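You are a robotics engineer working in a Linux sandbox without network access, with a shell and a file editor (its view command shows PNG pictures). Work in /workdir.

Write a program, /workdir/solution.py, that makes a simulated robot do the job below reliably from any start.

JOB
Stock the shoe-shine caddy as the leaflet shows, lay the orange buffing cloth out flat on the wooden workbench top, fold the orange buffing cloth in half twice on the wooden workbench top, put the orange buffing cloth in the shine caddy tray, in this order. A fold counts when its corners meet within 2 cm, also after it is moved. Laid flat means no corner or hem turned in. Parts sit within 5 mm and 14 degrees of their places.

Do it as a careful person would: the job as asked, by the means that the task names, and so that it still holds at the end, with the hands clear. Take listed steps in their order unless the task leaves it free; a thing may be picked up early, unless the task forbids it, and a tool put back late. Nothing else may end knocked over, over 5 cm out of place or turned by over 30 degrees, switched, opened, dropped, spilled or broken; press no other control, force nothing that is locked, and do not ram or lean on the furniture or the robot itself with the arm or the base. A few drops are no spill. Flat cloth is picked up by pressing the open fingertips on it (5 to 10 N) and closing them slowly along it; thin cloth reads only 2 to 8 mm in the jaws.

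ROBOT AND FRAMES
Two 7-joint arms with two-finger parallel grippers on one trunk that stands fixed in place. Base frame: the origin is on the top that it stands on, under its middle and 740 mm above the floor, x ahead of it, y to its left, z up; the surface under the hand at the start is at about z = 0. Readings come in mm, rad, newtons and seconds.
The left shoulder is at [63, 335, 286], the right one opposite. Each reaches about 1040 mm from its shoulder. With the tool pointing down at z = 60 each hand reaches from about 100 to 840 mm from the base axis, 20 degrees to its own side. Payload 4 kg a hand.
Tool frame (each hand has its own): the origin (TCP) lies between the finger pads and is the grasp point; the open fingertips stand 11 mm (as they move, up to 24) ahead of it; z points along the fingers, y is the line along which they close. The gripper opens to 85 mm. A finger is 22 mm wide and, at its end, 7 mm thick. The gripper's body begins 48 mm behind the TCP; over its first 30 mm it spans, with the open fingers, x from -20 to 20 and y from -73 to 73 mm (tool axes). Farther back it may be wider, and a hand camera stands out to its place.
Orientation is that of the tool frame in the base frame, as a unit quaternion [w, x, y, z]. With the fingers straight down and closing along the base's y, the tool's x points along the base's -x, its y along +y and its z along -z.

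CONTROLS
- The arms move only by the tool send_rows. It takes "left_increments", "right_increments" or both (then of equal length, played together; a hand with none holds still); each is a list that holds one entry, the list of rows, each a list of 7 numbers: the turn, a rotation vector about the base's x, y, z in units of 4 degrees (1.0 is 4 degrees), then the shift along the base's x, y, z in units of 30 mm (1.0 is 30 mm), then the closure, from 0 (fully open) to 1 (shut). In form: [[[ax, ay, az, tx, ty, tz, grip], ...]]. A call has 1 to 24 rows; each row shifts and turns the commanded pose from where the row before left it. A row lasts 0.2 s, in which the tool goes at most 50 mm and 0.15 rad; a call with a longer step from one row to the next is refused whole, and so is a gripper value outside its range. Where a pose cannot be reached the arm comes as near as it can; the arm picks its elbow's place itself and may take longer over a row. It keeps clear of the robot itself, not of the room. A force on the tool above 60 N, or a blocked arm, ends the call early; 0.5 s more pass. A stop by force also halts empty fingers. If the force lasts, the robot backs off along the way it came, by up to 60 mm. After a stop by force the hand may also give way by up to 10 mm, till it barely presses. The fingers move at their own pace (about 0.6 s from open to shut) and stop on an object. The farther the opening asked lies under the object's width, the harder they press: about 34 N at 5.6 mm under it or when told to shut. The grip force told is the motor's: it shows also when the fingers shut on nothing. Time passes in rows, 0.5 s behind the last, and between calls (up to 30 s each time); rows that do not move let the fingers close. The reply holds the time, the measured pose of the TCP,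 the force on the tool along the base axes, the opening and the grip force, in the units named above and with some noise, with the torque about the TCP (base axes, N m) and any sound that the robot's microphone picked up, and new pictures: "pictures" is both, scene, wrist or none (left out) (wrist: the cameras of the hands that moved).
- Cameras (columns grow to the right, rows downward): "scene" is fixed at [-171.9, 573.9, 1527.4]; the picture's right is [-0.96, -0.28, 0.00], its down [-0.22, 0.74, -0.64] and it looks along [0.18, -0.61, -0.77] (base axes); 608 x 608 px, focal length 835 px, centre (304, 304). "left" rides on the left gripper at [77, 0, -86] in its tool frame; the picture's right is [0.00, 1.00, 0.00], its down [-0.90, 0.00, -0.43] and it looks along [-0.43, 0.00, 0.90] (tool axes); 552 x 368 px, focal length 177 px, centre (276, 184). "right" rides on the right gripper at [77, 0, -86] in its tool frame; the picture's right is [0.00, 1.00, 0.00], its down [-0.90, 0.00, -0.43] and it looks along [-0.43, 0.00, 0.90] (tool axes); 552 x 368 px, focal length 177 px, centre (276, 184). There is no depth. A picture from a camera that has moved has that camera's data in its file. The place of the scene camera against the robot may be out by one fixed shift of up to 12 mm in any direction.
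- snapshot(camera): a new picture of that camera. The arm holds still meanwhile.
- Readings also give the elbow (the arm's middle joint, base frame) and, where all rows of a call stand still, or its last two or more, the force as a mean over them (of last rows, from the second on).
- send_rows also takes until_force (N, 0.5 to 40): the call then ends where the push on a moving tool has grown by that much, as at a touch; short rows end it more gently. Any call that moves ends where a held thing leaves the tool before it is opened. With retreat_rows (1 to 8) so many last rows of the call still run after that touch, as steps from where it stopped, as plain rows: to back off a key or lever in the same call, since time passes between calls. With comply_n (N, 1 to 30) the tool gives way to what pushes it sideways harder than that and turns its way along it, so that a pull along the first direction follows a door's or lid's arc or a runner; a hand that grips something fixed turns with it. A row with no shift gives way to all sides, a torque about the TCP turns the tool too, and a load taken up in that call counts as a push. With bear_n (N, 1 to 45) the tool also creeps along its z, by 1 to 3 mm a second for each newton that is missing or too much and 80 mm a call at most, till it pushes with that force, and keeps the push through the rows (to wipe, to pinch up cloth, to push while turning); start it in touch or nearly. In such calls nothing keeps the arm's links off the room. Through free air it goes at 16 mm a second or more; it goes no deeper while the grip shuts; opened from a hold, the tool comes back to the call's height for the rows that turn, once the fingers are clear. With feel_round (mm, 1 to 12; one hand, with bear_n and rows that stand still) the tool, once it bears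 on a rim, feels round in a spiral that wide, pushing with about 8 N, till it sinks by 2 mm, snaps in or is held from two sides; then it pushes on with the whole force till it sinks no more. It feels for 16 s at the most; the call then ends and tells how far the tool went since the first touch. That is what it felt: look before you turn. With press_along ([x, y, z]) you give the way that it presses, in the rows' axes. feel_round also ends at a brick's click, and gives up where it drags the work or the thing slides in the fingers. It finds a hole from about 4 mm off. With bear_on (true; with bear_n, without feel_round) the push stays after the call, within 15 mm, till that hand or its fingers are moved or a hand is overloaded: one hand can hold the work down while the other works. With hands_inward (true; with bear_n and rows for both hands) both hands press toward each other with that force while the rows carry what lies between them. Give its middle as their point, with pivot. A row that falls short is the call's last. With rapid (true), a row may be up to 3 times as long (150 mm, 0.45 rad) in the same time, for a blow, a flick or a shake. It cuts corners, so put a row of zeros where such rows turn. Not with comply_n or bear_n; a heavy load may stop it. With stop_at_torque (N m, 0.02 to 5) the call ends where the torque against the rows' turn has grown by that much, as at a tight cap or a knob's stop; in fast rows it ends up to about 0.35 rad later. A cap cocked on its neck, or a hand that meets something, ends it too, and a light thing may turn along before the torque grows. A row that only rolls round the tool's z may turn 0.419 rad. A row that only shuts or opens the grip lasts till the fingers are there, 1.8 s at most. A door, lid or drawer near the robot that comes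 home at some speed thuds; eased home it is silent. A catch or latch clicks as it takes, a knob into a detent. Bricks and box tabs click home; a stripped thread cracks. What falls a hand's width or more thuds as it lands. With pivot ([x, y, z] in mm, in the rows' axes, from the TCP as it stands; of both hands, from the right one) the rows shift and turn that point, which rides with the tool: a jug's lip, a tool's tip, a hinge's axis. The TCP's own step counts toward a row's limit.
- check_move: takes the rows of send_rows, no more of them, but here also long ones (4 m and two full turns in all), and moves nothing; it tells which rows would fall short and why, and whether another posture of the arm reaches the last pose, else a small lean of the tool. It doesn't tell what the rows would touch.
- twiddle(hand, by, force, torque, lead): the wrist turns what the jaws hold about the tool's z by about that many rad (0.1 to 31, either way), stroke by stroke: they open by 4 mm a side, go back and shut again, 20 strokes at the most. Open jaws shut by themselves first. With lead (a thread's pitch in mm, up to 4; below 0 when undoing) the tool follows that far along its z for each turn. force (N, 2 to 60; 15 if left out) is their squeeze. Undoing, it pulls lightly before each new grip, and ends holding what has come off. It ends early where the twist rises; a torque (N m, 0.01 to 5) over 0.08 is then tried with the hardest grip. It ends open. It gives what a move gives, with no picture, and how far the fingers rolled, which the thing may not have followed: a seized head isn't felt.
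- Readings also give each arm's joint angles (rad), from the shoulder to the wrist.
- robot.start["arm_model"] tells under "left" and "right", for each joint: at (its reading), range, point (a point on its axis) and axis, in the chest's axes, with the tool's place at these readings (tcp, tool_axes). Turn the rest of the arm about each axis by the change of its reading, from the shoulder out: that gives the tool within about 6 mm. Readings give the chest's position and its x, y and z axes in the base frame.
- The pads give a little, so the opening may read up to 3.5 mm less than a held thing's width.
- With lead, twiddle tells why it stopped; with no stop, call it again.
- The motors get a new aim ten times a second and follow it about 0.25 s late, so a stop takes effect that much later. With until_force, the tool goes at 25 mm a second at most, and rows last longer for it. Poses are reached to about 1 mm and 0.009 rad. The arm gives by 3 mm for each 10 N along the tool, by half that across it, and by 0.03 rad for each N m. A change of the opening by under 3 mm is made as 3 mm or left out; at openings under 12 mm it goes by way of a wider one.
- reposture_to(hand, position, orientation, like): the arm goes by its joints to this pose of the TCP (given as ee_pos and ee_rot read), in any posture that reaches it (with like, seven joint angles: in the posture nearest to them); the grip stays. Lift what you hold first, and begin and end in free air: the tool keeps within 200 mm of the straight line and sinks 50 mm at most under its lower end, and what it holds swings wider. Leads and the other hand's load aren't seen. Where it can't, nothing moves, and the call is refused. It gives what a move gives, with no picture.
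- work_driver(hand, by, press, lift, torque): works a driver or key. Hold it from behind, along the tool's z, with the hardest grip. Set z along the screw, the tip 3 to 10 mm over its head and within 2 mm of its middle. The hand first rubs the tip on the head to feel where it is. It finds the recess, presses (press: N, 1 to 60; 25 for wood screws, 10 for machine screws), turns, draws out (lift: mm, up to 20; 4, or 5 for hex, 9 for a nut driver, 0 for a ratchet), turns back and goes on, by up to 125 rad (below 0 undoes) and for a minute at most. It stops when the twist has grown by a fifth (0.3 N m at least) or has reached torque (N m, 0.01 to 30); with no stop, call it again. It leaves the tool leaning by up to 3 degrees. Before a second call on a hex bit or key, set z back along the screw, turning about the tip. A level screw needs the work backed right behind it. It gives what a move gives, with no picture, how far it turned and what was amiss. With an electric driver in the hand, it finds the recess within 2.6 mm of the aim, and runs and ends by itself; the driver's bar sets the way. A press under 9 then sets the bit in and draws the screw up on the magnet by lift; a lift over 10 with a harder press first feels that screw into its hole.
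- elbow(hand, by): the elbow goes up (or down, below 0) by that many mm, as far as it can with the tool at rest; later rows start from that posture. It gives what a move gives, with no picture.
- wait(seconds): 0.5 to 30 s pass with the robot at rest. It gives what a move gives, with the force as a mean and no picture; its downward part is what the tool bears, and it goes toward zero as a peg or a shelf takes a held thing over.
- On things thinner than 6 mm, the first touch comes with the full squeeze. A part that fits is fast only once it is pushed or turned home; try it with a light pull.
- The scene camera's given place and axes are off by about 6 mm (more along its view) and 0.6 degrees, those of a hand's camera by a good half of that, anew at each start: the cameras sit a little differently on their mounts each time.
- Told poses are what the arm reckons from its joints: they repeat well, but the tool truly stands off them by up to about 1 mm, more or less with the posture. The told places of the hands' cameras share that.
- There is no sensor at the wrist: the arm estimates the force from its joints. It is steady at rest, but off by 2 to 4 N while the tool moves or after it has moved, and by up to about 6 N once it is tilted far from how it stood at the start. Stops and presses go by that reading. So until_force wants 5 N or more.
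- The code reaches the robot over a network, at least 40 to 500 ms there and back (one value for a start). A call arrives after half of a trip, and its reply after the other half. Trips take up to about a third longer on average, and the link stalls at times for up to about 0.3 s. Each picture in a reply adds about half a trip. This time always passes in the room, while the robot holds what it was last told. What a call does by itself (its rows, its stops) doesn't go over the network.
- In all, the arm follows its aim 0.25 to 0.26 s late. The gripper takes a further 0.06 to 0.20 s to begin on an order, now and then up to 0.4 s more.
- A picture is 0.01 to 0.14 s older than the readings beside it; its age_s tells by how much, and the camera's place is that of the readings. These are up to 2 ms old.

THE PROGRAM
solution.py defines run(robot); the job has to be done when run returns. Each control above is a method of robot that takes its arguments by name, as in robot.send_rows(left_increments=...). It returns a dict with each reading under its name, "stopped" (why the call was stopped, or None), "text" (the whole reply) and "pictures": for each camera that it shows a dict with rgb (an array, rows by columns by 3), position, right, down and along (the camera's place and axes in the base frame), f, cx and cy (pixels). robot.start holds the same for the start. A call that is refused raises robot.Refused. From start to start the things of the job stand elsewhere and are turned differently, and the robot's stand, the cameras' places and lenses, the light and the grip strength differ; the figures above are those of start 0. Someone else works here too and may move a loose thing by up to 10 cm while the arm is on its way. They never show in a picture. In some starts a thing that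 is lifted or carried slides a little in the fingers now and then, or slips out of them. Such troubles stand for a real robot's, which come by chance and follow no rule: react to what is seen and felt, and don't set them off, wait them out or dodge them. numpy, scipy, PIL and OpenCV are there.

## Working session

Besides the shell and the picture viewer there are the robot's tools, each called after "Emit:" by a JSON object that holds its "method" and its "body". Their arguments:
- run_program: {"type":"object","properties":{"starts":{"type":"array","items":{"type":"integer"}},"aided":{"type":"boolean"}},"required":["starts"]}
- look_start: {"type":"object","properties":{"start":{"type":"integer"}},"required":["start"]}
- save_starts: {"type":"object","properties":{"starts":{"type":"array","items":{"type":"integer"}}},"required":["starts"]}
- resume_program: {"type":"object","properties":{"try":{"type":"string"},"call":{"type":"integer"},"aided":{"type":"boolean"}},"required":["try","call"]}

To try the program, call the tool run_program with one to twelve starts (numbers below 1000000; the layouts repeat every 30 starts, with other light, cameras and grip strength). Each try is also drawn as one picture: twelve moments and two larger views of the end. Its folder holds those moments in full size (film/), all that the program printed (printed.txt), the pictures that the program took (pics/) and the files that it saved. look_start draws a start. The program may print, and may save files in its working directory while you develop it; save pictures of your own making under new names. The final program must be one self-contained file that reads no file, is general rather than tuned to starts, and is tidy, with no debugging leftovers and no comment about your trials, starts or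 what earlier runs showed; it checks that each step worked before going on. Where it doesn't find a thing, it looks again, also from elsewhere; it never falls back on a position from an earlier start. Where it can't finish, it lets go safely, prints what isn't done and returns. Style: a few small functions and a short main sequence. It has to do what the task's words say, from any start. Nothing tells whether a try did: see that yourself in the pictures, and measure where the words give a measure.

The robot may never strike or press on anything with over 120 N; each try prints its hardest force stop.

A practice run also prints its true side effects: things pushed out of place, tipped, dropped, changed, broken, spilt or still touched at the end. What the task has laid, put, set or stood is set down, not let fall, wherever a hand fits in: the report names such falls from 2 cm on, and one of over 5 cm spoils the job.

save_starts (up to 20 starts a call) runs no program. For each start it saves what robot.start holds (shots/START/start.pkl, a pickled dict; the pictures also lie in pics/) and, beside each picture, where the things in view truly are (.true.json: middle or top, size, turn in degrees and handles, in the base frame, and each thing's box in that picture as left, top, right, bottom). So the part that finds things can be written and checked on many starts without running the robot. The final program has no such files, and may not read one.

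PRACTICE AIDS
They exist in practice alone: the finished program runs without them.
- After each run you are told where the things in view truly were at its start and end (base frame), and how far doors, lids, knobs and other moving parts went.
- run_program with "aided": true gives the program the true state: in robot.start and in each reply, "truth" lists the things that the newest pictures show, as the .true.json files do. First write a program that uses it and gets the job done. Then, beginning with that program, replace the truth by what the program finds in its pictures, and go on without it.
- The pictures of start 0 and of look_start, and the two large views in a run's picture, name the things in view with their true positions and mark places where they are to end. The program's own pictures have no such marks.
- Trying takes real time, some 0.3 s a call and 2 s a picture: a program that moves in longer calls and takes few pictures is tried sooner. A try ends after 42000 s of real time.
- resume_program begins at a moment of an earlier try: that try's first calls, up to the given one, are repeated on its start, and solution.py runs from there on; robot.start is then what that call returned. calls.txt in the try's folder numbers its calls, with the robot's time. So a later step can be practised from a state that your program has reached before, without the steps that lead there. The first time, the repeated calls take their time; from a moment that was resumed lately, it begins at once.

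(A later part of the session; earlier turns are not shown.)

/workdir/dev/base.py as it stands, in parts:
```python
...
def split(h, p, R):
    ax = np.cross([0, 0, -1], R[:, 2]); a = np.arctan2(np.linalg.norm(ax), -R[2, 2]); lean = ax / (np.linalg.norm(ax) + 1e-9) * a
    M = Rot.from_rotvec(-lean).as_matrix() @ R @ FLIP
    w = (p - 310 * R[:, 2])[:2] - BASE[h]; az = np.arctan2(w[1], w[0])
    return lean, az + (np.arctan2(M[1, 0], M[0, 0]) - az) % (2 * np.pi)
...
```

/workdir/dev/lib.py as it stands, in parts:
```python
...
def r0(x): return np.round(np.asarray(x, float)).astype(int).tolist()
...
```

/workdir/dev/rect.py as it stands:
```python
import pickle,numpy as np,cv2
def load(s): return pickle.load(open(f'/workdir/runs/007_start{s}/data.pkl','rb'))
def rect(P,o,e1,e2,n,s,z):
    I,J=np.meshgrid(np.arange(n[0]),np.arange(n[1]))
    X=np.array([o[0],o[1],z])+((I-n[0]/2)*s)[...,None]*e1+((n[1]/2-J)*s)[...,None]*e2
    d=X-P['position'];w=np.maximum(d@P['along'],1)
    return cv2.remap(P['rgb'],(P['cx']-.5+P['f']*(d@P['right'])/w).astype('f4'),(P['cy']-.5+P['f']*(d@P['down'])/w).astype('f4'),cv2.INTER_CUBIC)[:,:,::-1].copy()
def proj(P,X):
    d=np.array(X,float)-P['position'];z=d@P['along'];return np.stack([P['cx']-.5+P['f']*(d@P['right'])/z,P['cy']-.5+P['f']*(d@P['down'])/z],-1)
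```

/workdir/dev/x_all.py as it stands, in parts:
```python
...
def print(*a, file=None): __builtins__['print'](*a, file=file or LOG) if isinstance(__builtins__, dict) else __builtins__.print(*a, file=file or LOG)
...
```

```bash
cd /workdir/dev; cat uz.py; cat a73.py; cat a70.py; cat lib.py; ls /workdir | head -30; ls /workdir/tries 2>/dev/null | tail -5
```

```text
# uz.py out cols RUN:start:first:last : zoom on the bluntest corner
from lib import *
ims=[]; cols=int(sys.argv[2])
for a in sys.argv[3:]:
    R,n,i0,i1=a.split(':'); D=pickle.load(open(f'/tmp/un_{R}_{n}.pkl','rb'))
    for i in range(int(i0),min(int(i1)+1,len(D))):
        e=D[i]; S=Sheet(e['ring']); f=e['file']
        p={a:np.array(v) if isinstance(v,list) else v for a,v in json.load(open(f)).items()}; p['rgb']=cv2.imread(f[:-4]+'png')[:,:,::-1].copy()
        rot=np.array([p['right'],p['down'],p['along']]).T@np.array([[0,1,0],[-.903,0,-.43],[-.43,0,.903]]); pos=p['position']-rot@[77,0,-86]
        v=View(p,pos,rot,36,np.zeros(6)); k=S.blunt.argmax(); c=S.corners[k]; d=unit(S.middle-c); F=Frame(*(c+35*d)[:2],bearing(d)+np.pi/2)
        N=200; I,J=np.meshgrid(np.arange(N),np.arange(N)); X=F.world(np.stack([(I-N/2)*.7,(N/2-J)*.7,I*0+3],-1))
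        uv=v.project(X).astype(np.float32); im=cv2.remap(p['rgb'],uv[...,0],uv[...,1],cv2.INTER_CUBIC)[:,:,::-1].copy()
        cv2.putText(im,f"{i}: b{S.blunt[k]:.0f} t{e['t']:.0f} c{e['call']}",(2,N-4),0,.45,(255,255,255),1); ims.append(im)
ims+=[ims[0]*0]*(-len(ims)%cols); cv2.imwrite(sys.argv[1],np.vstack([np.hstack(ims[i:i+cols]) for i in range(0,len(ims),cols)]))
from lib import *
import collections
exec(open('a70.py').read().split('for run in')[0])
R=[]
for d in sorted(glob.glob(f'/workdir/runs/{sys.argv[1]}_start*')):
    D=pickle.load(open(d+'/data.pkl','rb'))[0]; line=[]; prev=None; po=0
    for e in D:
        if e['tag']=='hang': H=e
        if e['tag']=='laid': held=''.join(str(np.linalg.norm(e['K']-t,axis=1).argmin()) if np.linalg.norm(e['K']-t,axis=1).min()<55 else '-' for t in e['tips'])
        if e['tag']=='flat':
            s=state(e); h=e['how']; v=e['V']
            line.append(h+held+(f"({v['path'][0]}{v['rel']}{v['pin']//17}{'LMH'[int(v['slant']*2)]})" if h[0]=='s' else ' ')+f"{100*e['open']:.0f}"+(':'+','.join(map(tag,s)) if s else ''))
            if h[0]=='s': R.append(dict(v,how=h,held=held,s=s,prev=prev,open=e['open'],po=po,H=H,S=Sheet(e['ring'])))
            prev=s; po=e['open']
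    print(d.split('start')[-1],' '.join(line))
adj=lambda h:len(h)==2 and '-' not in h and (int(h[0])+int(h[1]))%2
for f in ('path','rel','pin','slant'):
    for lv in sorted({r[f] for r in R}):
        A=[r for r in R if r[f]==lv and r['po']>.7]; G=[r for r in A if r['how']=='s' and adj(r['held'])]; c=collections.Counter()
        for r in G:
            for j in range(4):
                if r['s']: c[str(j) in r['held'],tag(r['s'][j])[0]]+=1
        print(f,lv,len(A),'x',sum(r['how']=='sx' for r in A),'n',len(G),'open',np.median([r['open'] for r in G]).round(2),'spread',sum(bool(r['s']) for r in G),'held',[c[True,k] for k in '.^TU'],'trail',[c[False,k] for k in '.^TU'])
from lib import *
import pickle,glob,sys,collections
def state(e):
    """per own corner: how far the true corner is from the fitted corner"""
    try: S=Sheet(e['ring'])
    except Exception: return None
    if not S.is_whole(90,60,50): return None
    K=e['K']; out=[]
    for j in range(4):
        k=np.linalg.norm((S.corners-K[j])[:,:2],axis=1).argmin()
        out.append((np.linalg.norm((S.corners[k]-K[j])[:2]),K[j,2],S.blunt[k]))
    return out
def tag(s):
    d,z,b=s
    return ('.' if z<10 else '^') if d<12 else ('U' if z<2.6 else 'T')+str(round(d))
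for run in sys.argv[1:]:
  for d in sorted(glob.glob(f'/workdir/runs/{run}_start*')):
    try: D=pickle.load(open(d+'/data.pkl','rb'))[0]
    except Exception: continue
    line=[]; held=''
    for e in D:
        if e['tag']=='laid': held=''.join(str(np.linalg.norm(e['K']-t,axis=1).argmin()) if np.linalg.norm(e['K']-t,axis=1).min()<50 else '-' for t in e['tips'])
        if e['tag']=='flat':
            s=state(e); h=e['how']
            line.append(h+(held if h[0] in 'sFdD' else '')+(':'+','.join(map(tag,s)) if s else ''))
    print(d.split('/')[-1],' '.join(line))
import pickle, sys, os
_src = ''.join(open(f'/workdir/dev/{p}.py').read() for p in ('p0_head','p1_view','p2_arm','p3_find','p4_stock','p4b_leaflet','p5_cloth'))
exec(_src)
def r0(x): return np.round(np.asarray(x, float)).astype(int).tolist()
def r1(x): return np.round(np.asarray(x, float), 1).tolist()
def note(*a): pass
import glob, json
from rect import load
class Stub:
    def __init__(s, n): s.start = pickle.load(open(f'/workdir/shots/{n}/start.pkl', 'rb'))
def truth_of(n):
    T = {}
    for f in glob.glob(f'/workdir/shots/{n}/pics/*.true.json'):
        t = json.load(open(f)); T.update({x['name']: x for x in (t if isinstance(t, list) else t.get('things'))})
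    return T
def frame_of(t): return Frame(*t['centre'][:2], np.radians(t['yaw']))
LAYOUT_B = (2, 6, 12, 22, 24, 29)
def bench_of(n):
    m = n if n in (1,2,3,6,12,14,16,18,20,22,23,26) else 2 if n in LAYOUT_B else 1
    D, T = load(m); hands = [Hand(Stub(n), s) for s in ('left', 'right')]
    v = [View(d['pic'], d['pos'], d['rot'] if np.shape(d['rot']) == (3, 3) else Rotation.from_quat(np.roll(d['rot'], -1)).as_matrix(), 85, np.zeros(6)) for d in D if d['side'] == 'right']
    return hands, Bench(hands, v, wood_tone(v), frame_of(T['wooden shine caddy']), frame_of(truth_of(n)['caddy leaflet']))
__pycache__
dev
pics
runs
shots
solution.py
start0
view
```

```bash
cd /workdir/dev; cat p1_view.py; cat p0_head.py
```

```text
# ---------------------------------------------------------------- geometry and pictures

def unit(v):
    v = np.asarray(v, float)
    return v / np.maximum(np.linalg.norm(v, axis=-1, keepdims=True), 1e-9)


def dot(a, b):
    return (a * b).sum(-1)


def arccos(value):
    return np.arccos(np.clip(value, -1, 1))


def wrapped(angle):
    return (angle + np.pi) % (2 * np.pi) - np.pi


def times(lengths, vectors):
    return np.asarray(lengths, float)[..., None] * vectors


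def turn(rotvec):
    shape = np.shape(rotvec)
    return Rotation.from_rotvec(np.reshape(rotvec, (-1, 3))).as_matrix().reshape(shape + (3,))


def between(a, b):
    """The turn from axes a to axes b, as a rotation vector."""
    return Rotation.from_matrix(b @ a.T).as_rotvec()


def heading(angle):
    return np.stack([np.cos(angle), np.sin(angle), np.zeros(np.shape(angle))], -1)


def bearing(v):
    return np.arctan2(v[..., 1], v[..., 0])


def at_height(point, z):
    return np.array([point[0], point[1], z], float)


class Frame:
    """A place on the bench: an origin and a turn about the vertical."""

    def __init__(self, x, y, yaw):
        self.origin, self.yaw, self.axes = np.array([x, y, 0.0]), yaw, turn(UP * yaw)

    def world(self, local):
        return np.asarray(local, float) @ self.axes.T + self.origin

    def local(self, world):
        return (np.asarray(world, float) - self.origin) @ self.axes


class View:
    """A hand camera's picture. The mount is the camera's shift and turn against its told place."""

    def __init__(self, picture, pos, rot, gap, mount):
        self.picture, self.pos, self.rot, self.gap, self.f = picture, pos, rot, gap, picture['f']
        self.middle = np.array([picture['cx'], picture['cy']]) - 0.5
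        self.remount(mount)
        self.tones, self.edges = tones(picture['rgb']), edge_image(picture['rgb'])
        self.lines = cv2.GaussianBlur(cv2.morphologyEx(self.edges[..., 1], cv2.MORPH_TOPHAT, np.ones((7, 7))), (0, 0), 0.5)
        self.free = np.zeros(self.tones.shape[:2], np.float32)
        self.free[3:int(self.project(pos + rot @ [23, 0, -48])[1]), 3:-3] = 1
        finger = [(x * half, gap / 2 + y, z) for half, ys, z in ((12, (-1, 9), tip_ahead(gap) + 1), (14, (-1, 18), tip_ahead(gap) - 36),
                                                                 (20, (0, 34), -40), (20, (-15, 40), -50)) for x in (-1, 1) for y in ys]
        for side, piece in product((-1, 1), (finger[:12], finger[8:])):
            corners = self.project(pos + np.multiply(piece, [1, side, 1]) @ rot.T)
            cv2.fillConvexPoly(self.free, cv2.convexHull(corners.round().astype(np.int32)), 0)

    def remount(self, mount):
        told = np.array([self.picture[name] for name in ('right', 'down', 'along')], float)
        self.axes, self.eye = turn(mount[3:]) @ told, self.picture['position'] + mount[:3] @ told

    def project(self, points):
        d = (np.asarray(points, float) - self.eye) @ self.axes.T
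        return self.middle + self.f * d[..., :2] / np.maximum(d[..., 2:], 1.0)

    def at(self, image, points):
        return sample(image, self.project(points))

    def sees(self, points):
        return self.at(self.free, points) > 0.9

    def drawn(self, edges, shown=True):
        """The pixels of edge points and of their neighbours along the edge, and which of them can be seen."""
        return self.project(np.stack([edges[:, 0], edges[:, 0] + edges[:, 1]], 1)), self.sees(edges[:, 0]) & shown


def sample(image, pixels):
    """The image's values at the pixels (any array of column, row pairs); zero outside it."""
    flat = np.asarray(pixels, np.float32).reshape(-1, 2)
    padded = np.resize(flat, (len(flat) // 1024 + 1, 1024, 2))
    values = cv2.remap(image, padded, None, cv2.INTER_LINEAR)
    return values.reshape(-1, *image.shape[2:])[:len(flat)].reshape(pixels.shape[:-1] + image.shape[2:])


def line(a, b, count):
    """Points along a straight edge, each with its direction."""
    a, b = np.array(a, float), np.array(b, float)
    share = (np.arange(count)[:, None] + 0.5) / count
    return np.stack([a + share * (b - a), np.tile(unit(b - a), (count, 1))], 1)


def circle(centre, radius, count):
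    """Points round a level circle, each with its direction."""
    angle = np.arange(count) * 2 * np.pi / count
    out = np.stack([np.cos(angle), np.sin(angle), 0 * angle], 1)
    return np.stack([centre + radius * out, np.cross(UP, out)], 1)


def placed(edges, axes, origin):
    moved = edges @ axes.T
    moved[:, 0] += origin
    return moved


def nearest_edges(image, pixels, normals, reach):
    """How far along each normal the clearest edge lies (in a grey image: the clearest line), and how strong it is."""
    steps = np.arange(-reach - 1, reach + 1.01, 0.5)
    along = normals[:, ::-1] * [1, -1]
    lines = pixels[:, None] + steps[:, None] * normals[:, None]
    profile = sum(sample(image, lines + side * along[:, None]) for side in (-1, 0, 1)) / 3
    slope = profile[:, 1:-1] if image.ndim == 2 else np.linalg.norm(profile[:, 2:] - profile[:, :-2], axis=-1)
    peak = (slope[:, 1:-1] >= slope[:, :-2]) & (slope[:, 1:-1] >= slope[:, 2:])
    merit = slope[:, 1:-1] * peak * np.exp(-0.7 * (steps[2:-2] / reach) ** 2)
    rows, best = np.arange(len(pixels)), merit.argmax(1) + 1
    before, top, after = slope[rows, best - 1], slope[rows, best], slope[rows, best + 1]
    shift = np.clip(0.25 * (before - after) / np.minimum(before - 2 * top + after, -1e-6), -0.5, 0.5)
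    return steps[best + 1] + shift, top * (merit.max(1) > 0)


def fit_edges(outline, guess, spread, images, reaches):
    """Moves a model till its outline lies on the edges in the images.

    outline(x) gives the model as drawn in each image. Returns x and the share of the outline that is borne out.
    """
    guess, spread = np.array(guess, float), np.array(spread, float)
    x = guess.copy()
    for reach in reaches:
        drawn = outline(x)
        normals = [unit(ends[:, 1] - ends[:, 0])[:, ::-1] * [1, -1] for ends, _ in drawn]
        found = [nearest_edges(image, ends[:, 0], normal, reach)
                 for image, (ends, _), normal in zip(images, drawn, normals)]
        offset, strength = np.concatenate(found, axis=1)
        seen, normals = np.concatenate([seen for _, seen in drawn]), np.concatenate(normals)

        def across(state):
            return (np.concatenate([ends[:, 0] for ends, _ in outline(state)]) * normals).sum(1)

        now = across(x)
        slopes = np.stack([(across(x + 0.01 * step) - now) / 0.01 for step in np.diag(spread)], 1)
        trust, step = seen * np.clip(strength / EDGE_STRENGTH, 0, 1) ** 2, np.zeros(len(x))
        for _ in range(5):
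            weight = trust / (1 + ((offset - slopes @ step) / (0.25 * reach)) ** 2)
            step = np.linalg.solve(slopes.T @ (slopes * weight[:, None]) + 4 * np.eye(len(x)),
                                   slopes.T @ (weight * offset) - 4 * (x - guess) / spread)
        x = x + step * spread
    agreed = trust * np.exp(-(offset - slopes @ step) ** 2)
    return x, agreed.sum() / max(seen.sum(), 1)


def edge_image(rgb):
    """A smoothed picture in which edges in the shade count nearly as much as those in the light."""
    return cv2.GaussianBlur(np.sqrt(rgb.astype(np.float32) + 10), (0, 0), 0.6)



def tones(rgb):
    """How red, how yellow, how light and how rosy each pixel is."""
    red, green, blue = cv2.split(np.log(cv2.GaussianBlur(rgb.astype(np.float32), (0, 0), 0.6) + 6))
    return np.dstack([red - green, green - blue, red, red - 1.6 * green + 0.6 * blue])
"""Stocks the shoe-shine caddy, then lays the buffing cloth flat, folds it twice and puts it in the tray.

Lengths are in mm and angles in rad, in the robot's base frame unless a name says otherwise.
"""
from contextlib import suppress
from itertools import combinations, permutations, product, takewhile

import cv2
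import numpy as np
from scipy import ndimage
from scipy.spatial.transform import Rotation

UP = np.array([0.0, 0.0, 1.0])
EDGE_STRENGTH = 0.5
OPEN = 85.0
UPPER_ARM, FOREARM, HAND = 421.0, 314.0, 310.0
```

```bash
cd /workdir/dev; python3 a73.py 068 | cut -c1-900; ls /workdir/runs/060_start68; tail -5 /workdir/runs/060_start68/printed.txt; ls /workdir/runs/060_start68/pics | tail -4
```

```text
1 d1 25 d0 31 D2 25 D0 30 d2 31 d0 35 s32(nd1M)79:T51,U25,^,T74 s2-(fn1H)38 d0 33 d2 42 s0-(nn0H)49 s02(fb1M)35 s03(nb1M)51 s--(nb1M)39 D1 34 s-1(fn1M)36 s-1(fd0H)40 sx0-(nd1M)47
11 d1 23 d0 37 s03(fb1L)59 sx30(fn1H)61 s03(fn1L)62 s21(nn1L)72 s10(fb0H)74:T14,U20,T43,U14 s21(fb1H)59 s03(nb0M)75:T48,U14,^,T23 s03(fd0H)75 s03(nb1H)74:U34,U51,U38,. D2 34 s12(fb0H)35 sx32(nn0H)36 s12(nb1H)34 D0 35 s02(fd0L)27 d0 29
13 d- 34 s3-(nn0H)61 s03(fn0M)70 s32(fd0M)71 s10(fn1M)80:.,.,T45,^ s03(fd0H)93:.,.,.,. s21(fb0H)94:.,U23,.,. s03(fd1H)94:.,.,.,. s21(nn1M)92:.,.,.,. s03(fb0H)93:.,.,.,U19 s21(nb0M)97:^,.,.,. s03(fb1H)85:.,T13,T29,U13 s10(nn1L)79:T23,U28,U48,. s32(nn1H)84:.,.,U31,. sx10(fd0H)83:T20,.,U20,.
14 d3 32 s13(nb1L)41 s30(nd0L)56 s30(fn0L)62 s30(nn1M)71 s30(nn0M)73:.,T14,T51,T54 s01(fb1M)92:.,.,.,T13 s12(fn1H)84:.,T42,.,T31 s30(nn0L)82:T35,^,.,U24 s12(fd1H)87:.,^,.,U28 s30(nd1M)86:.,T23,U24,U29 s12(fn1M)83:.,^,T18,U26 s30(nn1L)80:T21,T13,U12,U38 s12(fn1M)83:^,^,T25,U28
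15 d3 51 s12(nb0H)81:U84,U15,U19,. sx-3(fd0M)32 s03(nn1H)49 s21(nb1H)78:.,U15,T55,U12 s1-(fd1M)46 s1-(nb0L)64 D2 48 s02(fd1L)46 s21(nn1H)84:T77,T33,.,U38 s03(nb0H)84:T59,T31,.,. sx21(fn0L)80:U47,T19,T19,. s03(fd1M)76 s2-(nn1H)62:U63,T72,.,. s32(fn1H)76:.,T30,U16,U31
2 d3 52 s30(nn0M)79 s12(fn0M)95:.,.,^,. s30(nd0M)97:.,.,^,. s23(nb1M)98:.,.,^,. s23(nn0H)88:.,.,^,U29 s01(fn0H)94:^,.,^,. s23(nd1L)95:.,.,^,. s01(nb0L)92:T15,U22,^,. sx23(nd0H)91:.,U12,^,. s01(fd0H)98:.,U16,^,. s23(fd1M)99:^,U13,^,. s01(nb0M)79:^,.,T22,U28 s30(nb1H)81:.,.,U63,U31
3 d2 40 s-3(fd0L)40 sx-0(nb0H)32 s31(fd0L)29 D- 31 s3-(nb0M)72:^,^,T139,U86 s10(nn1M)88:.,^,.,U16 s21(fd1H)88:.,T27,.,U24 s03(nb0M)92:.,^,.,T16 s21(fb0L)82:.,T26,U18,T12 s03(nd1H)92:.,T14,.,U16 s3-(fd0M)39 s13(nn1H)50 s30(fb0H)75:.,.,T76,T41 s01(nb1H)88:U16,U18,.,^ s23(fn0M)87:.,.,.,T17 s12(fb0H)92:.,T15,.,^
4 d1 33 s03(fb1M)67 s32(nb1H)90:.,T12,U21,U18 s10(fb1L)92:T18,U27,.,. s32(nb1H)91:.,.,U36,. s10(nd1L)83:T25,T17,.,U53 s21(nb0H)68:T21,U13,U18,. s03(nn1L)75 s21(nn0M)87:.,T16,U36,U14 s03(fb1H)79:U35,.,.,U12 s21(nd1H)89:U17,U26,U17,. s03(nd1M)96:.,.,.,. s21(fn0H)91:.,U19,.,. s03(fn1L)89:^,.,.,U40 s21(fd1H)92:U21,U16,.,. s03(fd1H)85:.,U58,.,U26
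5 d- 39 s1-(fn1M)34 s21(nn0H)83:.,T41,U18,U20 s03(fb1L)96:.,U13,.,U16 s21(nb0M)86:.,.,T17,. s10(nd0H)94:.,.,.,. s32(fn0H)93:.,.,.,U16 sx10(fb0H)92:T20,.,.,U14 s21(fd1H)84:U21,U19,.,T41 s03(fd1H)83:.,.,U40,U23 s10(nb1M)91:.,.,.,U20 s32(nb1M)94:.,.,.,U17 s21(nd0L)87:U38,U31,.,U21 s21(fb1M)85:.,U14,T26,T36 s21(nn0L)82:.,T19,U30,U23
6 d0 31 d3 50 s13(fd1L)65 s03(fb0M)68 s21(nn0L)78:T73,T33,.,. s32(nd1H)86:U69,.,.,T14 s21(nb0H)89:^,U14,.,. s10(nd1L)95:.,.,.,U12 s21(fn0H)91:.,.,T14,. s03(fd1L)79:T13,U35,.,^ s21(fb0H)81:U77,U18,.,. s21(fn0L)80:U61,U32,T27,. s32(fd1M)96:.,U32,.,. sx0-(fd0H)33 s03(nn0L)60
8 d2 29 d0 39 s32(fb1H)78:.,U96,T29,. s03(fd1L)96:.,.,.,U14 s21(nb0H)93:.,.,T15,. s03(fn0L)92:.,.,.,T14 s21(fb1L)89:.,T19,T13,. s21(nd0H)84:U38,.,.,. sx32(fb0H)82:U40,.,T18,T12 s21(nb1H)83:U30,T23,T20,. s21(nb1M)89:U48,.,.,. s21(fb0M)96:.,.,.,. s03(fb0H)89:U20,U19,.,U16 s32(fn1H)90:.,.,.,U28
9 d0 30 s10(nd1H)95:.,.,.,. s32(nd1M)99:.,.,.,. s10(fd1M)99:.,.,.,U12 s32(fb0M)92:U30,.,.,. sx2-(fd0M)42 s10(nn0M)35 s2-(fb0L)66 sx01(fd0L)62 s01(fb1H)94:T13,T12,.,. s23(fn1L)93:.,.,T25,^ s01(nb1H)85:T27,U14,.,U20 s2-(fn1L)44 s12(nb1L)90:.,.,T37,U27 s30(nd1L)90:U14,T17,.,U15 s12(nn1L)76:T28,T32,T42,U18
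path flat 59 x 7 n 48 open 0.9 spread 45 held [40, 9, 17, 24] trail [57, 6, 9, 18]
path now 46 x 1 n 44 open 0.88 spread 44 held [39, 5, 19, 25] trail [49, 7, 10, 22]
rel b 38 x 2 n 36 open 0.89 spread 35 held [29, 2, 15, 24] trail [42, 6, 9, 13]
rel d 37 x 5 n 30 open 0.91 spread 28 held [34, 4, 5, 13] trail [31, 3, 4, 18]
rel n 30 x 1 n 26 open 0.87 spread 26 held [16, 8, 16, 12] trail [33, 4, 6, 9]
pin 0 47 x 8 n 38 open 0.9 spread 37 held [34, 4, 16, 20] trail [47, 9, 7, 11]
pin 17 58 x 0 n 54 open 0.88 spread 52 held [45, 10, 20, 29] trail [59, 4, 12, 29]
slant 0.25 23 x 1 n 21 open 0.89 spread 21 held [7, 4, 17, 14] trail [25, 2, 4, 11]
slant 0.785 33 x 2 n 29 open 0.92 spread 28 held [37, 7, 8, 4] trail [31, 6, 7, 12]
slant 1.3 49 x 5 n 42 open 0.88 spread 40 held [35, 3, 11, 31] trail [50, 5, 8, 17]
calls.txt
film
film.png
pics
printed.txt
solution.py
The caddy is stocked, and the folded cloth lies in its tray.
785_right.json
785_right.png
801_right.json
801_right.png
```

```bash
cd /workdir/dev; cat > a80.py <<'E'
from lib import *
for d in sorted(glob.glob(f'/workdir/runs/{sys.argv[1]}_start*')):
    D=pickle.load(open(d+'/data.pkl','rb'))[0]; po=0; g=[]
    for e in D:
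        if e['tag'] in('carry','hang','laid'): g.append((e['gaps'], round(np.linalg.norm(e['tips'][0]-e['tips'][-1]))))
        if e['tag']=='flat':
            if e['how'][0]=='s' and (po>.7 and e['open']<.66 or e['how']=='sx'): print(d[-2:],round(e['t']),e['how'],list(e['V'].values()),po,e['open'],g)
            po=e['open']; g=[]
E
python3 a80.py 068; grep -h '  ! ' /workdir/runs/068_start*/log.txt | sed 's/[0-9.]\+/N/g' | cut -c1-120 | sort | uniq -c | sort -rn | head -20
```

```text
t1 565 s ['flat', 'n', 17, 1.3] 0.79 0.38 [([2.3, 3.2], 227), ([2.3, 0.0], 299), ([2.3, 0.0], 298)]
t1 1172 sx ['now', 'd', 17, 0.785] 0.4 0.47 [([4.0, 1.3], 203), ([3.6, 0.0], 202), ([3.6, 0.0], 203)]
11 311 sx ['flat', 'n', 17, 1.3] 0.59 0.61 [([4.2, 0.0], 242), ([4.2, 0.0], 242), ([4.2, 0.0], 242)]
11 556 s ['flat', 'b', 17, 1.3] 0.74 0.59 [([2.7, 4.2], 199), ([2.7, 4.2], 212), ([2.7, 4.2], 211)]
11 917 sx ['now', 'n', 0, 1.3] 0.35 0.36 [([0.0, 2.3], 204), ([0.0, 2.3], 204), ([0.0, 2.3], 204)]
13 1142 sx ['flat', 'd', 0, 1.3] 0.84 0.83 [([0.0, 3.2], 243), ([0.0, 3.2], 243), ([0.0, 3.2], 243)]
15 348 sx ['flat', 'd', 0, 0.785] 0.81 0.32 [([1.1, 3.0], 250), ([0.0, 3.0], 242), ([0.0, 3.0], 228)]
15 569 s ['flat', 'd', 17, 0.785] 0.78 0.46 [([3.3, 3.7], 203), ([3.0, 0.0], 222), ([3.0, 0.0], 222)]
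15 964 sx ['flat', 'n', 0, 0.25] 0.84 0.8 [([2.2, 0.0], 237), ([2.2, 0.0], 237), ([2.2, 0.0], 237)]
15 1110 s ['now', 'n', 17, 1.3] 0.76 0.62 [([2.2, 5.5], 170), ([2.2, 1.9], 188), ([2.2, 1.9], 188)]
t2 836 sx ['now', 'd', 0, 1.3] 0.92 0.91 [([2.9, 0.0], 249), ([2.9, 0.0], 249), ([2.9, 0.0], 249)]
t3 272 sx ['now', 'b', 0, 1.3] 0.4 0.32 [([4.8, 3.1], 218), ([0.0, 3.1], 232), ([0.0, 3.1], 225)]
t3 814 s ['flat', 'd', 0, 0.785] 0.92 0.39 [([2.3, 3.1], 217), ([2.3, 0.0], 246), ([2.3, 0.0], 247)]
t5 697 sx ['flat', 'b', 0, 1.3] 0.93 0.92 [([0.0, 3.6], 245), ([0.0, 3.6], 245), ([0.0, 3.6], 245)]
t6 1109 sx ['flat', 'd', 0, 1.3] 0.96 0.33 [([2.4, 8.3], 256), ([2.4, 0.0], 220), ([2.4, 0.0], 231)]
t8 802 sx ['flat', 'b', 0, 1.3] 0.84 0.82 [([0.0, 2.7], 242), ([0.0, 2.7], 242), ([0.0, 2.7], 242)]
t9 521 sx ['flat', 'd', 0, 0.785] 0.92 0.42 [([2.9, 1.1], 267), ([2.9, 0.0], 217), ([2.9, 0.0], 222)]
t9 692 sx ['flat', 'd', 0, 0.25] 0.66 0.62 [([2.9, 0.4], 241), ([2.9, 0.4], 241), ([2.9, 0.4], 241)]
t9 958 s ['flat', 'n', 17, 0.25] 0.85 0.44 [([3.2, 1.1], 214), ([3.2, 0.0], 244), ([3.2, 0.0], 243)]
     51   ! N left hand short: row N
     50   ! N right hand short: row N
     15   ! N right hand short: row N (row N: joint N at its end (N is at the shoulder); short by N mm and N rad)
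      9   ! N stopped in row N (left hand): the held thing left the tool; the commanded pose is now the measured one
      6   ! N stopped in row N (right hand): the held thing left the tool; the commanded pose is now the measured one
      1   ! refused reposture_to it found no way there; nothing moved
```

```bash
cd /workdir/dev; cat > a81.py <<'E'
from lib import *
def sp(K): return round(max(np.linalg.norm(a-b) for a,b in combinations(K,2)))
for run in sys.argv[1:]:
  for d in sorted(glob.glob(f'/workdir/runs/{run}_start*')):
    try: D=pickle.load(open(d+'/data.pkl','rb'))[0]
    except Exception: continue
    for e in D:
        if e['tag']=='flat': F=e
        if e['tag']=='f1': F1=e
        if e['tag']=='f2': F2=e
        if e['tag']=='at' and e['stage']=='laid': L=e
        if e['tag']=='f3':
            o=np.argsort(e['K'][:,2])
            print(d.split('/')[-1],'flat',r0(F['K'][o,2]),'f1',r0(F1['K'][o,2]),'f2',r0(F2['K'][o,2]),sp(F2['K'][:,:2]),sp(F2['K']),'laid',sp(L['K']),'tray',r0(e['K'][o,2]-e['K'][o[0],2]),r0(e['K'][o[0],2]),sp(e['K'][:,:2]),sp(e['K']))
E
python3 a81.py 056 057 058 059; python3 - <<'E'
import json,glob
f=glob.glob('/workdir/shots/1/pics/*scene.true.json')[0]
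t=json.load(open(f)); t=t if isinstance(t,list) else t['things']
print([x for x in t if 'cloth' in x['name']])
E
```

```text
[{'name': 'orange buffing cloth', 'centre': [244.0, -180.0, 19.0], 'corners': [[337.0, -205.0, 13.0], [268.0, -67.0, 2.0], [143.0, -215.0, 11.0], [215.0, -240.0, 12.0]], 'top_z': 70.0, 'own_corners': [[196.0, -141.0, 1.0], [143.0, -215.0, 11.0], [290.0, -169.0, 1.0], [268.0, -67.0, 2.0]], 'lies_open': 0.23, 'box': [218, 270, 283, 308]}]Traceback (most recent call last):
  File "/workdir/dev/a81.py", line 14, in <module>
    print(d.split('/')[-1],'flat',r0(F['K'][o,2]),'f1',r0(F1['K'][o,2]),'f2',r0(F2['K'][o,2]),sp(F2['K'][:,:2]),sp(F2['K']),'laid',sp(L['K']),'tray',r0(e['K'][o,2]-e['K'][o[0],2]),r0(e['K'][o[0],2]),sp(e['K'][:,:2]),sp(e['K']))
                                     ^
NameError: name 'F' is not defined. Did you mean: 'F1'?
```

```bash
cd /workdir/dev; python3 a81.py 057 058; grep -h "spread" /workdir/runs/058_start*/log.txt | grep -E " f[123] " | cut -c1-260
```

```text
057_start32 flat [3, 9, 4, 1] f1 [1, 9, 5, 2] f2 [1, 3, 5, 6] 83 83 laid 105 tray [0, 6, 15, 22] 26 111 112
057_start33 flat [13, 2, 6, 1] f1 [1, 5, 8, 2] f2 [1, 2, 5, 12] 15 18 laid 16 tray [0, 1, 6, 11] 19 9 13
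057_start34 flat [1, 2, 4, 6] f1 [12, 19, 8, 1] f2 [4, 6, 7, 16] 10 15 laid 11 tray [0, 2, 4, 11] 23 7 13
057_start36 flat [2, 6, 5, 1] f1 [4, 10, 11, 5] f2 [2, 4, 5, 8] 6 8 laid 10 tray [0, 3, 6, 8] 19 4 9
057_start8 flat [1, 1, 1, 11] f1 [1, 3, 4, 1] f2 [1, 3, 5, 14] 10 16 laid 11 tray [0, 2, 5, 11] 19 8 12
058_start35 flat [3, 6, 2, 26] f1 [1, 10, 4, 1] f2 [1, 3, 8, 1] 73 73 laid 191 tray [0, 5, 10, 21] 19 199 199
058_start37 flat [11, 1, 1, 7] f1 [13, 8, 11, 1] f2 [3, 8, 10, 14] 73 73 laid 285 tray [0, 1, 2, 12] 27 286 286
058_start43 flat [1, 6, 7, 5] f1 [5, 7, 11, 1] f2 [3, 2, 4, 15] 9 15 laid 9 tray [0, 1, 2, 9] 22 10 14
058_start44 flat [2, 3, 7, 2] f1 [1, 3, 9, 1] f2 [1, 3, 4, 10] 7 10 laid 5 tray [0, 3, 4, 11] 19 7 12
058_start45 flat [6, 1, 1, 1] f1 [3, 3, 7, 4] f2 [1, 2, 19, 19] 16 24 laid 8 tray [0, 2, 4, 6] 19 7 7
058_start45 flat [4, 1, 1, 1] f1 [3, 3, 17, 14] f2 [1, 1, 15, 13] 15 18 laid 9 tray [0, 1, 10, 11] 19 9 14
058_start46 flat [14, 5, 3, 1] f1 [1, 13, 17, 14] f2 [1, 3, 5, 7] 13 14 laid 18 tray [0, 6, 8, 9] 19 17 18
058_start47 flat [1, 4, 1, 5] f1 [3, 5, 7, 1] f2 [2, 4, 6, 11] 10 13 laid 15 tray [0, 3, 5, 9] 20 8 12
058_start48 flat [8, 5, 2, 1] f1 [1, 13, 5, 1] f2 [1, 9, 9, 10] 6 10 laid 7 tray [0, 8, 8, 10] 19 11 15
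058_start52 flat [1, 8, 1, 1] f1 [10, 12, 1, 1] f2 [8, 6, 1, 1] 10 13 laid 7 tray [0, 2, 5, 6] 25 3 6
058_start54 flat [2, 1, 1, 9] f1 [5, 7, 5, 1] f2 [11, 9, 3, 1] 14 16 laid 8 tray [0, 2, 7, 13] 21 12 18
058_start62 flat [8, 3, 1, 1] f1 [1, 5, 14, 9] f2 [17, 6, 5, 3] 22 24 laid 23 tray [0, 3, 5, 6] 19 24 24
14 f1 t1324 share 0.49 sides [146, 312, 144, 316] blunt [3, 2, 4, 10] rag 12 | open 0.51 top 20 [[-124, 161, 4], [-133, 159, 10], [-133, -155, 1], [-78, -111, 1]] spread [10, 70]
17 f2 t1421 share 0.25 sides [150, 154, 146, 159] blunt [4, 4, 1, 5] rag 3 | open 0.26 top 27 [[-297, 67, 8], [-296, 73, 3], [-293, 72, 1], [-248, 19, 1]] spread 73
20 f3 t1571 share 0.26 sides [235, 152, 138, 135] blunt [19, 15, 9, 15] rag 13 | open 0.28 top 65 [[-81, -104, 29], [-81, -111, 24], [-81, -110, 19], [-140, 78, 40]] spread 199
25 f1 t2350 share 0.49 sides [298, 156, 289, 155] blunt [9, 4, 2, 1] rag 6 | open 0.51 top 14 [[-139, 148, 1], [-139, -146, 8], [-142, -149, 11], [-140, 140, 13]] spread [5, 15]
28 f2 t2456 share 0.26 sides [157, 154, 152, 156] blunt [4, 6, 2, 3] rag 4 | open 0.27 top 23 [[-273, 70, 14], [-296, 66, 8], [-299, 67, 10], [-247, 17, 3]] spread 73
31 f3 t2620 share 0.30 sides [256, 102, 231, 145] blunt [3, 15, 9, 1] rag 29 | open 0.37 top 58 [[-218, -155, 39], [24, -9, 28], [24, -2, 29], [-241, -108, 27]] spread 286
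22 f1 t1783 share 0.49 sides [141, 318, 145, 313] blunt [2, 5, 7, 2] rag 5 | open 0.51 top 18 [[-128, 156, 11], [-125, 154, 1], [-126, -160, 5], [-133, -152, 7]] spread [10, 11]
25 f2 t1883 share 0.25 sides [146, 155, 145, 161] blunt [2, 4, 6, 6] rag 4 | open 0.27 top 17 [[-294, 64, 4], [-287, 65, 15], [-295, 61, 3], [-291, 66, 2]] spread 15
28 f3 t2029 share 0.23 sides [142, 153, 143, 150] blunt [2, 3, 6, 2] rag 4 | open 0.26 top 33 [[27, 0, 24], [22, -6, 31], [31, -1, 22], [30, -6, 23]] spread 14
12 f1 t1212 share 0.49 sides [292, 158, 293, 153] blunt [3, 5, 4, 2] rag 3 | open 0.51 top 13 [[-142, 142, 9], [-141, -150, 3], [-139, -149, 1], [-139, 146, 1]] spread [4, 9]
15 f2 t1306 share 0.25 sides [160, 141, 155, 147] blunt [3, 4, 2, 4] rag 3 | open 0.27 top 19 [[-270, 82, 4], [-275, 79, 3], [-273, 76, 1], [-273, 80, 10]] spread 10
18 f3 t1462 share 0.23 sides [142, 156, 141, 151] blunt [3, 5, 3, 3] rag 3 | open 0.26 top 36 [[30, 0, 23], [33, 4, 22], [33, 2, 19], [29, -2, 30]] spread 12
9 f1 t1190 share 0.49 sides [294, 156, 292, 155] blunt [5, 7, 2, 1] rag 5 | open 0.51 top 15 [[-139, -148, 3], [-138, 148, 4], [-140, 148, 7], [-137, -134, 3]] spread [4, 14]
12 f2 t1291 share 0.25 sides [157, 146, 158, 149] blunt [3, 4, 3, 6] rag 4 | open 0.26 top 23 [[-269, 68, 1], [-272, 65, 19], [-272, 70, 19], [-256, 66, 2]] spread 24
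15 f3 t1440 share 0.23 sides [142, 156, 142, 148] blunt [1, 6, 4, 3] rag 4 | open 0.26 top 36 [[30, 1, 19], [26, 2, 25], [33, 2, 23], [28, -1, 21]] spread 7
30 f1 t2436 share 0.49 sides [294, 155, 293, 157] blunt [6, 6, 3, 2] rag 4 | open 0.51 top 23 [[-137, -143, 3], [-111, 146, 14], [-140, 143, 17], [-141, -141, 3]] spread [4, 29]
33 f2 t2536 share 0.25 sides [159, 145, 155, 147] blunt [4, 4, 3, 3] rag 3 | open 0.26 top 26 [[-272, 66, 1], [-275, 57, 13], [-272, 72, 15], [-272, 70, 1]] spread 18
36 f3 t2698 share 0.23 sides [156, 142, 148, 141] blunt [4, 3, 4, 2] rag 3 | open 0.27 top 38 [[-83, -112, 19], [-78, -105, 30], [-84, -110, 29], [-84, -112, 20]] spread 14
18 f1 t1668 share 0.49 sides [293, 156, 294, 155] blunt [3, 6, 4, 1] rag 4 | open 0.51 top 17 [[-140, -147, 13], [-140, 139, 17], [-138, 139, 14], [-139, -150, 1]] spread [4, 12]
21 f2 t1775 share 0.25 sides [159, 146, 154, 147] blunt [3, 5, 4, 3] rag 3 | open 0.26 top 19 [[-267, 74, 3], [-268, 75, 5], [-256, 70, 7], [-268, 73, 1]] spread 14
24 f3 t1946 share 0.23 sides [154, 143, 151, 131] blunt [4, 3, 5, 7] rag 5 | open 0.25 top 38 [[-75, -112, 25], [-75, -111, 27], [-80, -104, 28], [-79, -96, 19]] spread 18
8 f1 t1078 share 0.49 sides [316, 147, 314, 143] blunt [5, 6, 1, 1] rag 4 | open 0.51 top 15 [[-129, 158, 1], [-134, 152, 7], [-133, -160, 5], [-131, -154, 3]] spread [7, 10]
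11 f2 t1196 share 0.25 sides [149, 157, 145, 160] blunt [3, 3, 4, 5] rag 3 | open 0.26 top 15 [[-293, 65, 11], [-291, 70, 6], [-289, 68, 4], [-283, 66, 2]] spread 13
14 f3 t1359 share 0.24 sides [154, 141, 154, 146] blunt [4, 4, 4, 5] rag 3 | open 0.26 top 34 [[-76, -106, 29], [-81, -112, 25], [-81, -110, 23], [-83, -109, 20]] spread 12
38 f1 t2669 share 0.46 sides [314, 142, 311, 127] blunt [5, 4, 3, 0] rag 15 | open 0.49 top 24 [[-131, 154, 11], [-117, 143, 1], [-126, -157, 3], [-132, -158, 10]] spread [9, 20]
11 f1 t1351 share 0.50 sides [298, 158, 295, 154] blunt [7, 3, 3, 3] rag 5 | open 0.52 top 13 [[-141, -150, 13], [-138, 143, 5], [-138, 148, 1], [-137, -148, 1]] spread [6, 13]
14 f2 t1445 share 0.25 sides [161, 146, 154, 146] blunt [6, 4, 3, 4] rag 4 | open 0.26 top 17 [[-272, 73, 9], [-267, 69, 9], [-270, 67, 10], [-270, 71, 1]] spread 10
17 f3 t1601 share 0.24 sides [154, 143, 161, 142] blunt [3, 3, 3, 9] rag 6 | open 0.27 top 35 [[-79, -114, 27], [-79, -105, 27], [-79, -104, 29], [-84, -114, 19]] spread 15
12 f1 t1187 share 0.50 sides [155, 296, 158, 293] blunt [1, 5, 6, 2] rag 4 | open 0.5 top 14 [[-144, 147, 12], [-143, -143, 1], [-140, -147, 1], [-136, 144, 10]] spread [6, 9]
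14 f2 t1255 share 0.24 sides [160, 144, 153, 145] blunt [5, 5, 3, 3] rag 3 | open 0.26 top 19 [[-269, 83, 6], [-268, 86, 1], [-269, 82, 1], [-263, 77, 8]] spread 13
18 f3 t1422 share 0.23 sides [156, 140, 154, 141] blunt [3, 3, 3, 3] rag 2 | open 0.26 top 36 [[29, 3, 27], [28, 5, 30], [27, 3, 31], [28, 2, 25]] spread 6
22 f1 t1760 share 0.49 sides [148, 313, 143, 311] blunt [2, 8, 4, 3] rag 6 | open 0.5 top 13 [[-133, -156, 5], [-134, -156, 1], [-126, 161, 5], [-133, 155, 7]] spread [4, 9]
25 f2 t1850 share 0.25 sides [150, 158, 144, 161] blunt [3, 4, 5, 3] rag 3 | open 0.26 top 19 [[-283, 68, 3], [-286, 69, 1], [-296, 62, 11], [-294, 69, 9]] spread 16
29 f3 t2026 share 0.24 sides [145, 151, 146, 151] blunt [3, 3, 3, 5] rag 3 | open 0.26 top 36 [[26, 8, 28], [22, 8, 34], [32, 1, 21], [32, 3, 23]] spread 18
13 f1 t1461 share 0.49 sides [140, 317, 148, 314] blunt [2, 5, 3, 3] rag 4 | open 0.5 top 17 [[-130, -157, 4], [-131, -153, 16], [-131, 156, 17], [-116, 142, 1]] spread [13, 26]
16 f2 t1571 share 0.22 sides [158, 117, 149, 163] blunt [7, 3, 6, 10] rag 27 | open 0.24 top 64 [[-270, 75, 1], [-270, 76, 2], [-297, 32, 62], [-242, 46, 11]] spread 79
16 f1 t1539 share 0.49 sides [145, 313, 147, 315] blunt [1, 6, 7, 2] rag 5 | open 0.5 top 14 [[-133, 154, 1], [-131, 156, 5], [-130, -155, 14], [-112, -151, 9]] spread [5, 19]
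18 f2 t1614 share 0.25 sides [150, 157, 144, 160] blunt [3, 4, 3, 3] rag 2 | open 0.26 top 19 [[-294, 77, 17], [-301, 75, 6], [-289, 79, 5], [-282, 62, 3]] spread 24
22 f3 t1791 share 0.24 sides [145, 151, 142, 154] blunt [4, 3, 4, 3] rag 2 | open 0.26 top 35 [[33, 5, 19], [36, -1, 22], [28, 6, 24], [12, -3, 25]] spread 24
35 f1 t2702 share 0.49 sides [142, 318, 149, 310] blunt [1, 8, 6, 2] rag 6 | open 0.5 top 15 [[-132, -161, 12], [-127, -155, 1], [-128, 157, 5], [-131, 147, 2]] spread [12, 14]
```

```bash
cd /workdir/dev; cat ed.py; mkdir -p old068; cp p2_arm.py p5_cloth.py p6_main.py x_exp.py old068/; grep -n "look_from(" p*.py; cat t_exp.py; cat x_all.py; cat t_all.py
```

```text
import re
class F:
    def __init__(s,p): s.p='/workdir/dev/'+p+'.py';s.s=open(s.p).read()
    def sub(s,name,new,kind='def'):
        m=re.search(r'^%s %s[(:].*?(?=^\n\n|\Z)'%(kind,name),s.s,re.S|re.M);assert m,name
        s.s=s.s[:m.start()]+new.lstrip('\n')+s.s[m.end()+(0 if new else 2):]
    def rep(s,a,b,n=1):
        assert s.s.count(a)==n,(a,s.s.count(a));s.s=s.s.replace(a,b)
    def __enter__(s): return s
    def __exit__(s,t,*a):
        if t is None: open(s.p,'w').write(s.s)
p2_arm.py:260:def look_from(hand, point, yaw, solids, high=False):
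p4_stock.py:10:    return [look_from(hand, caddy.world(place), caddy.yaw + turned, solids, high=turned > 4)
p4_stock.py:20:        views.append(look_from(hand, np.array([x, y, 430.0]), yaw, solids, high=True))
p4_stock.py:38:    views = [look_from(hand, old.world([u, 40, 380]), old.yaw + turned, bench.solids, high=True) for u, turned in ((0, 4.5), (120, 3.3))]
p4_stock.py:65:            views = [look_from(hand, bench.frame.world([*np.add(place, (u, v)), 320]), bench.frame.yaw + np.pi - v / 300,
p4_stock.py:81:        views = [look_from(hand, at_height(middle, 165), bearing(hand.shoulder - middle) + turned, bench.solids, turned > 0)
p4b_leaflet.py:10:        views.append(look_from(hands[1], guess.world([u, -150, 400]), guess.yaw - np.pi / 2, bench.steady, high=True))
p5_cloth.py:486:    view = look_from(hands[1], at_height(corner - 150 * out, 70), bearing(out), bench.solids + [hands[0].at_rest()])
import sys
s=open('/workdir/solution.py').read().replace('LIMIT[0] = 1200','LIMIT[0] = 190')+'''
C={}
_lay=lay_down
def lay_down(c):
    r=_lay(c); C['K']=c.lane.world([[-280,-147,3],[35,-147,3],[35,147,3],[-280,147,3]]); return r
def find_cloth(h,b,g,height=525):
    look_down(h,b,g,height); K=C.setdefault('K',Frame(*b.middle[:2],b.caddy.yaw).world([[-150,-147,3],[150,-147,3],[150,147,3],[-150,147,3]]))
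    return Sheet(np.concatenate([np.linspace(K[k-1],K[k],120,endpoint=False) for k in range(4)]))
def look_for_leaflet(h,b,g): b.furnish(g,b.parts)
'''
n=sys.argv[1]; open(f'/tmp/sol_t{n}.py','w').write(s)
exec(open('/workdir/dev/mock.py').read().replace('/workdir/solution.py',f'/tmp/sol_t{n}.py').replace('/tmp/mock','/tmp/mock'+n))
print('\n'.join(l[:100] for l in open('log.txt').read().split('\n') if 'share' not in l))

_run, _survey = run, survey
def survey(hands): b = _survey(hands); CTX.update(hands=hands, bench=b, rng=np.random.default_rng(abs(int(b.leaflet.origin @ [10, 70, 0])))); return b
def choose(*a): return a[CTX['rng'].integers(len(a))]
def vary(): pass
def print(*a, file=None): __builtins__['print'](*a, file=file or LOG) if isinstance(__builtins__, dict) else __builtins__.print(*a, file=file or LOG)
def run(robot):
    import traceback
    try: _run(Spy(robot))
    except Exception as e: log('TIME' if 'dev time' in str(e) else traceback.format_exc()[-700:])
    log('end', SPY[0].t); dump()
_put = put_cloth_away
def put_cloth_away(hands, bench):
    _put(hands, bench); log('DONE', SPY[0].t)
    if SPY[0].t < 1900: _put(hands, bench); log('DONE again', SPY[0].t)
# whole-run smoke test of solution.py with an ideal cloth: python3 t_all.py N [stock]
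import sys
s=open('/workdir/solution.py').read()+'''
import time,os,sys
C={'n':0}
def _rect(F,a,b,w): C['K']=F.world([[a,-w,3],[b,-w,3],[b,w,3],[a,w,3]])
_lay,_slide,_take,_stock=lay_down,slide,take_by_faces,stock
def lay_down(c,*a):
    r=_lay(c,*a); C['n']+=1; n=C['n']
    if c.size: _rect(c.lane,14-c.size[0],14,c.size[1]/2*(0.8 if not C.get('bad') else 1)); C['bad']=1; C['s']=c.size
    else: _rect(c.lane,*((-260,0,80) if n==1 else (-270,17,138) if n==2 else (-298,17,147)))
    return r
def slide(c):
    R=_slide(c); (h,(p,r)),=c.poses.items(); t=p+16*r[...,2]; C['K']=(C['K']-t[1]*[1,1,0])@R.T+t[-1]*[1,1,0]; return R
def take_by_faces(h,*a): _rect(C['b'].brink,25-C['s'][1],25-C['s'][1]/2,C['s'][0]/2); return _take(h,*a)
def find_cloth(h,b,g,height=525):
    C['b']=b; look_down(h,b,g,height)
    if 'K' not in C: _rect(Frame(*b.caddy.world([-370,140,0])[:2],b.caddy.yaw+1.5),-150,0,80)
    if abs(g[2]-18)<.01: _rect(Frame(*g[:2],b.caddy.yaw),-75,75,75)
    K=C['K']; return Sheet(np.concatenate([np.linspace(K[k-1],K[k],120,endpoint=False) for k in range(4)]))
_tip=tip_height
def tip_height(*a):
    _tip(*a); C['t']=C.get('t',0)+1; print('tip look',np.round(a[0][1].pos),np.round(a[0][1].rot[2,2],2)); return 20*(C['t']==2)
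def look_for_leaflet(h,b,g): b.furnish(g,b.parts)
def stock(h,b,k):
    if len(sys.argv)>2 and not C.get('st'):
        C['st']=1; os.environ['GAP']='53'
        try: _stock(h,b,k)
        finally: os.environ['GAP']='4'
    b.furnish(b.leaflet,[Part(k,b.caddy.world(k.well),UP) for k in KINDS])
'''
n=sys.argv[1]; open(f'/tmp/sol_t{n}.py','w').write(s)
exec(open('/workdir/dev/mock.py').read().replace('/workdir/solution.py',f'/tmp/sol_t{n}.py').replace('/tmp/mock','/tmp/mock'+n))
if 'class Spy' in s: print('\n'.join(l[:80] for l in open('log.txt').read().split('\n') if not l.startswith(('  wipe','  at','near','close','held',' plan','  down'))))
```

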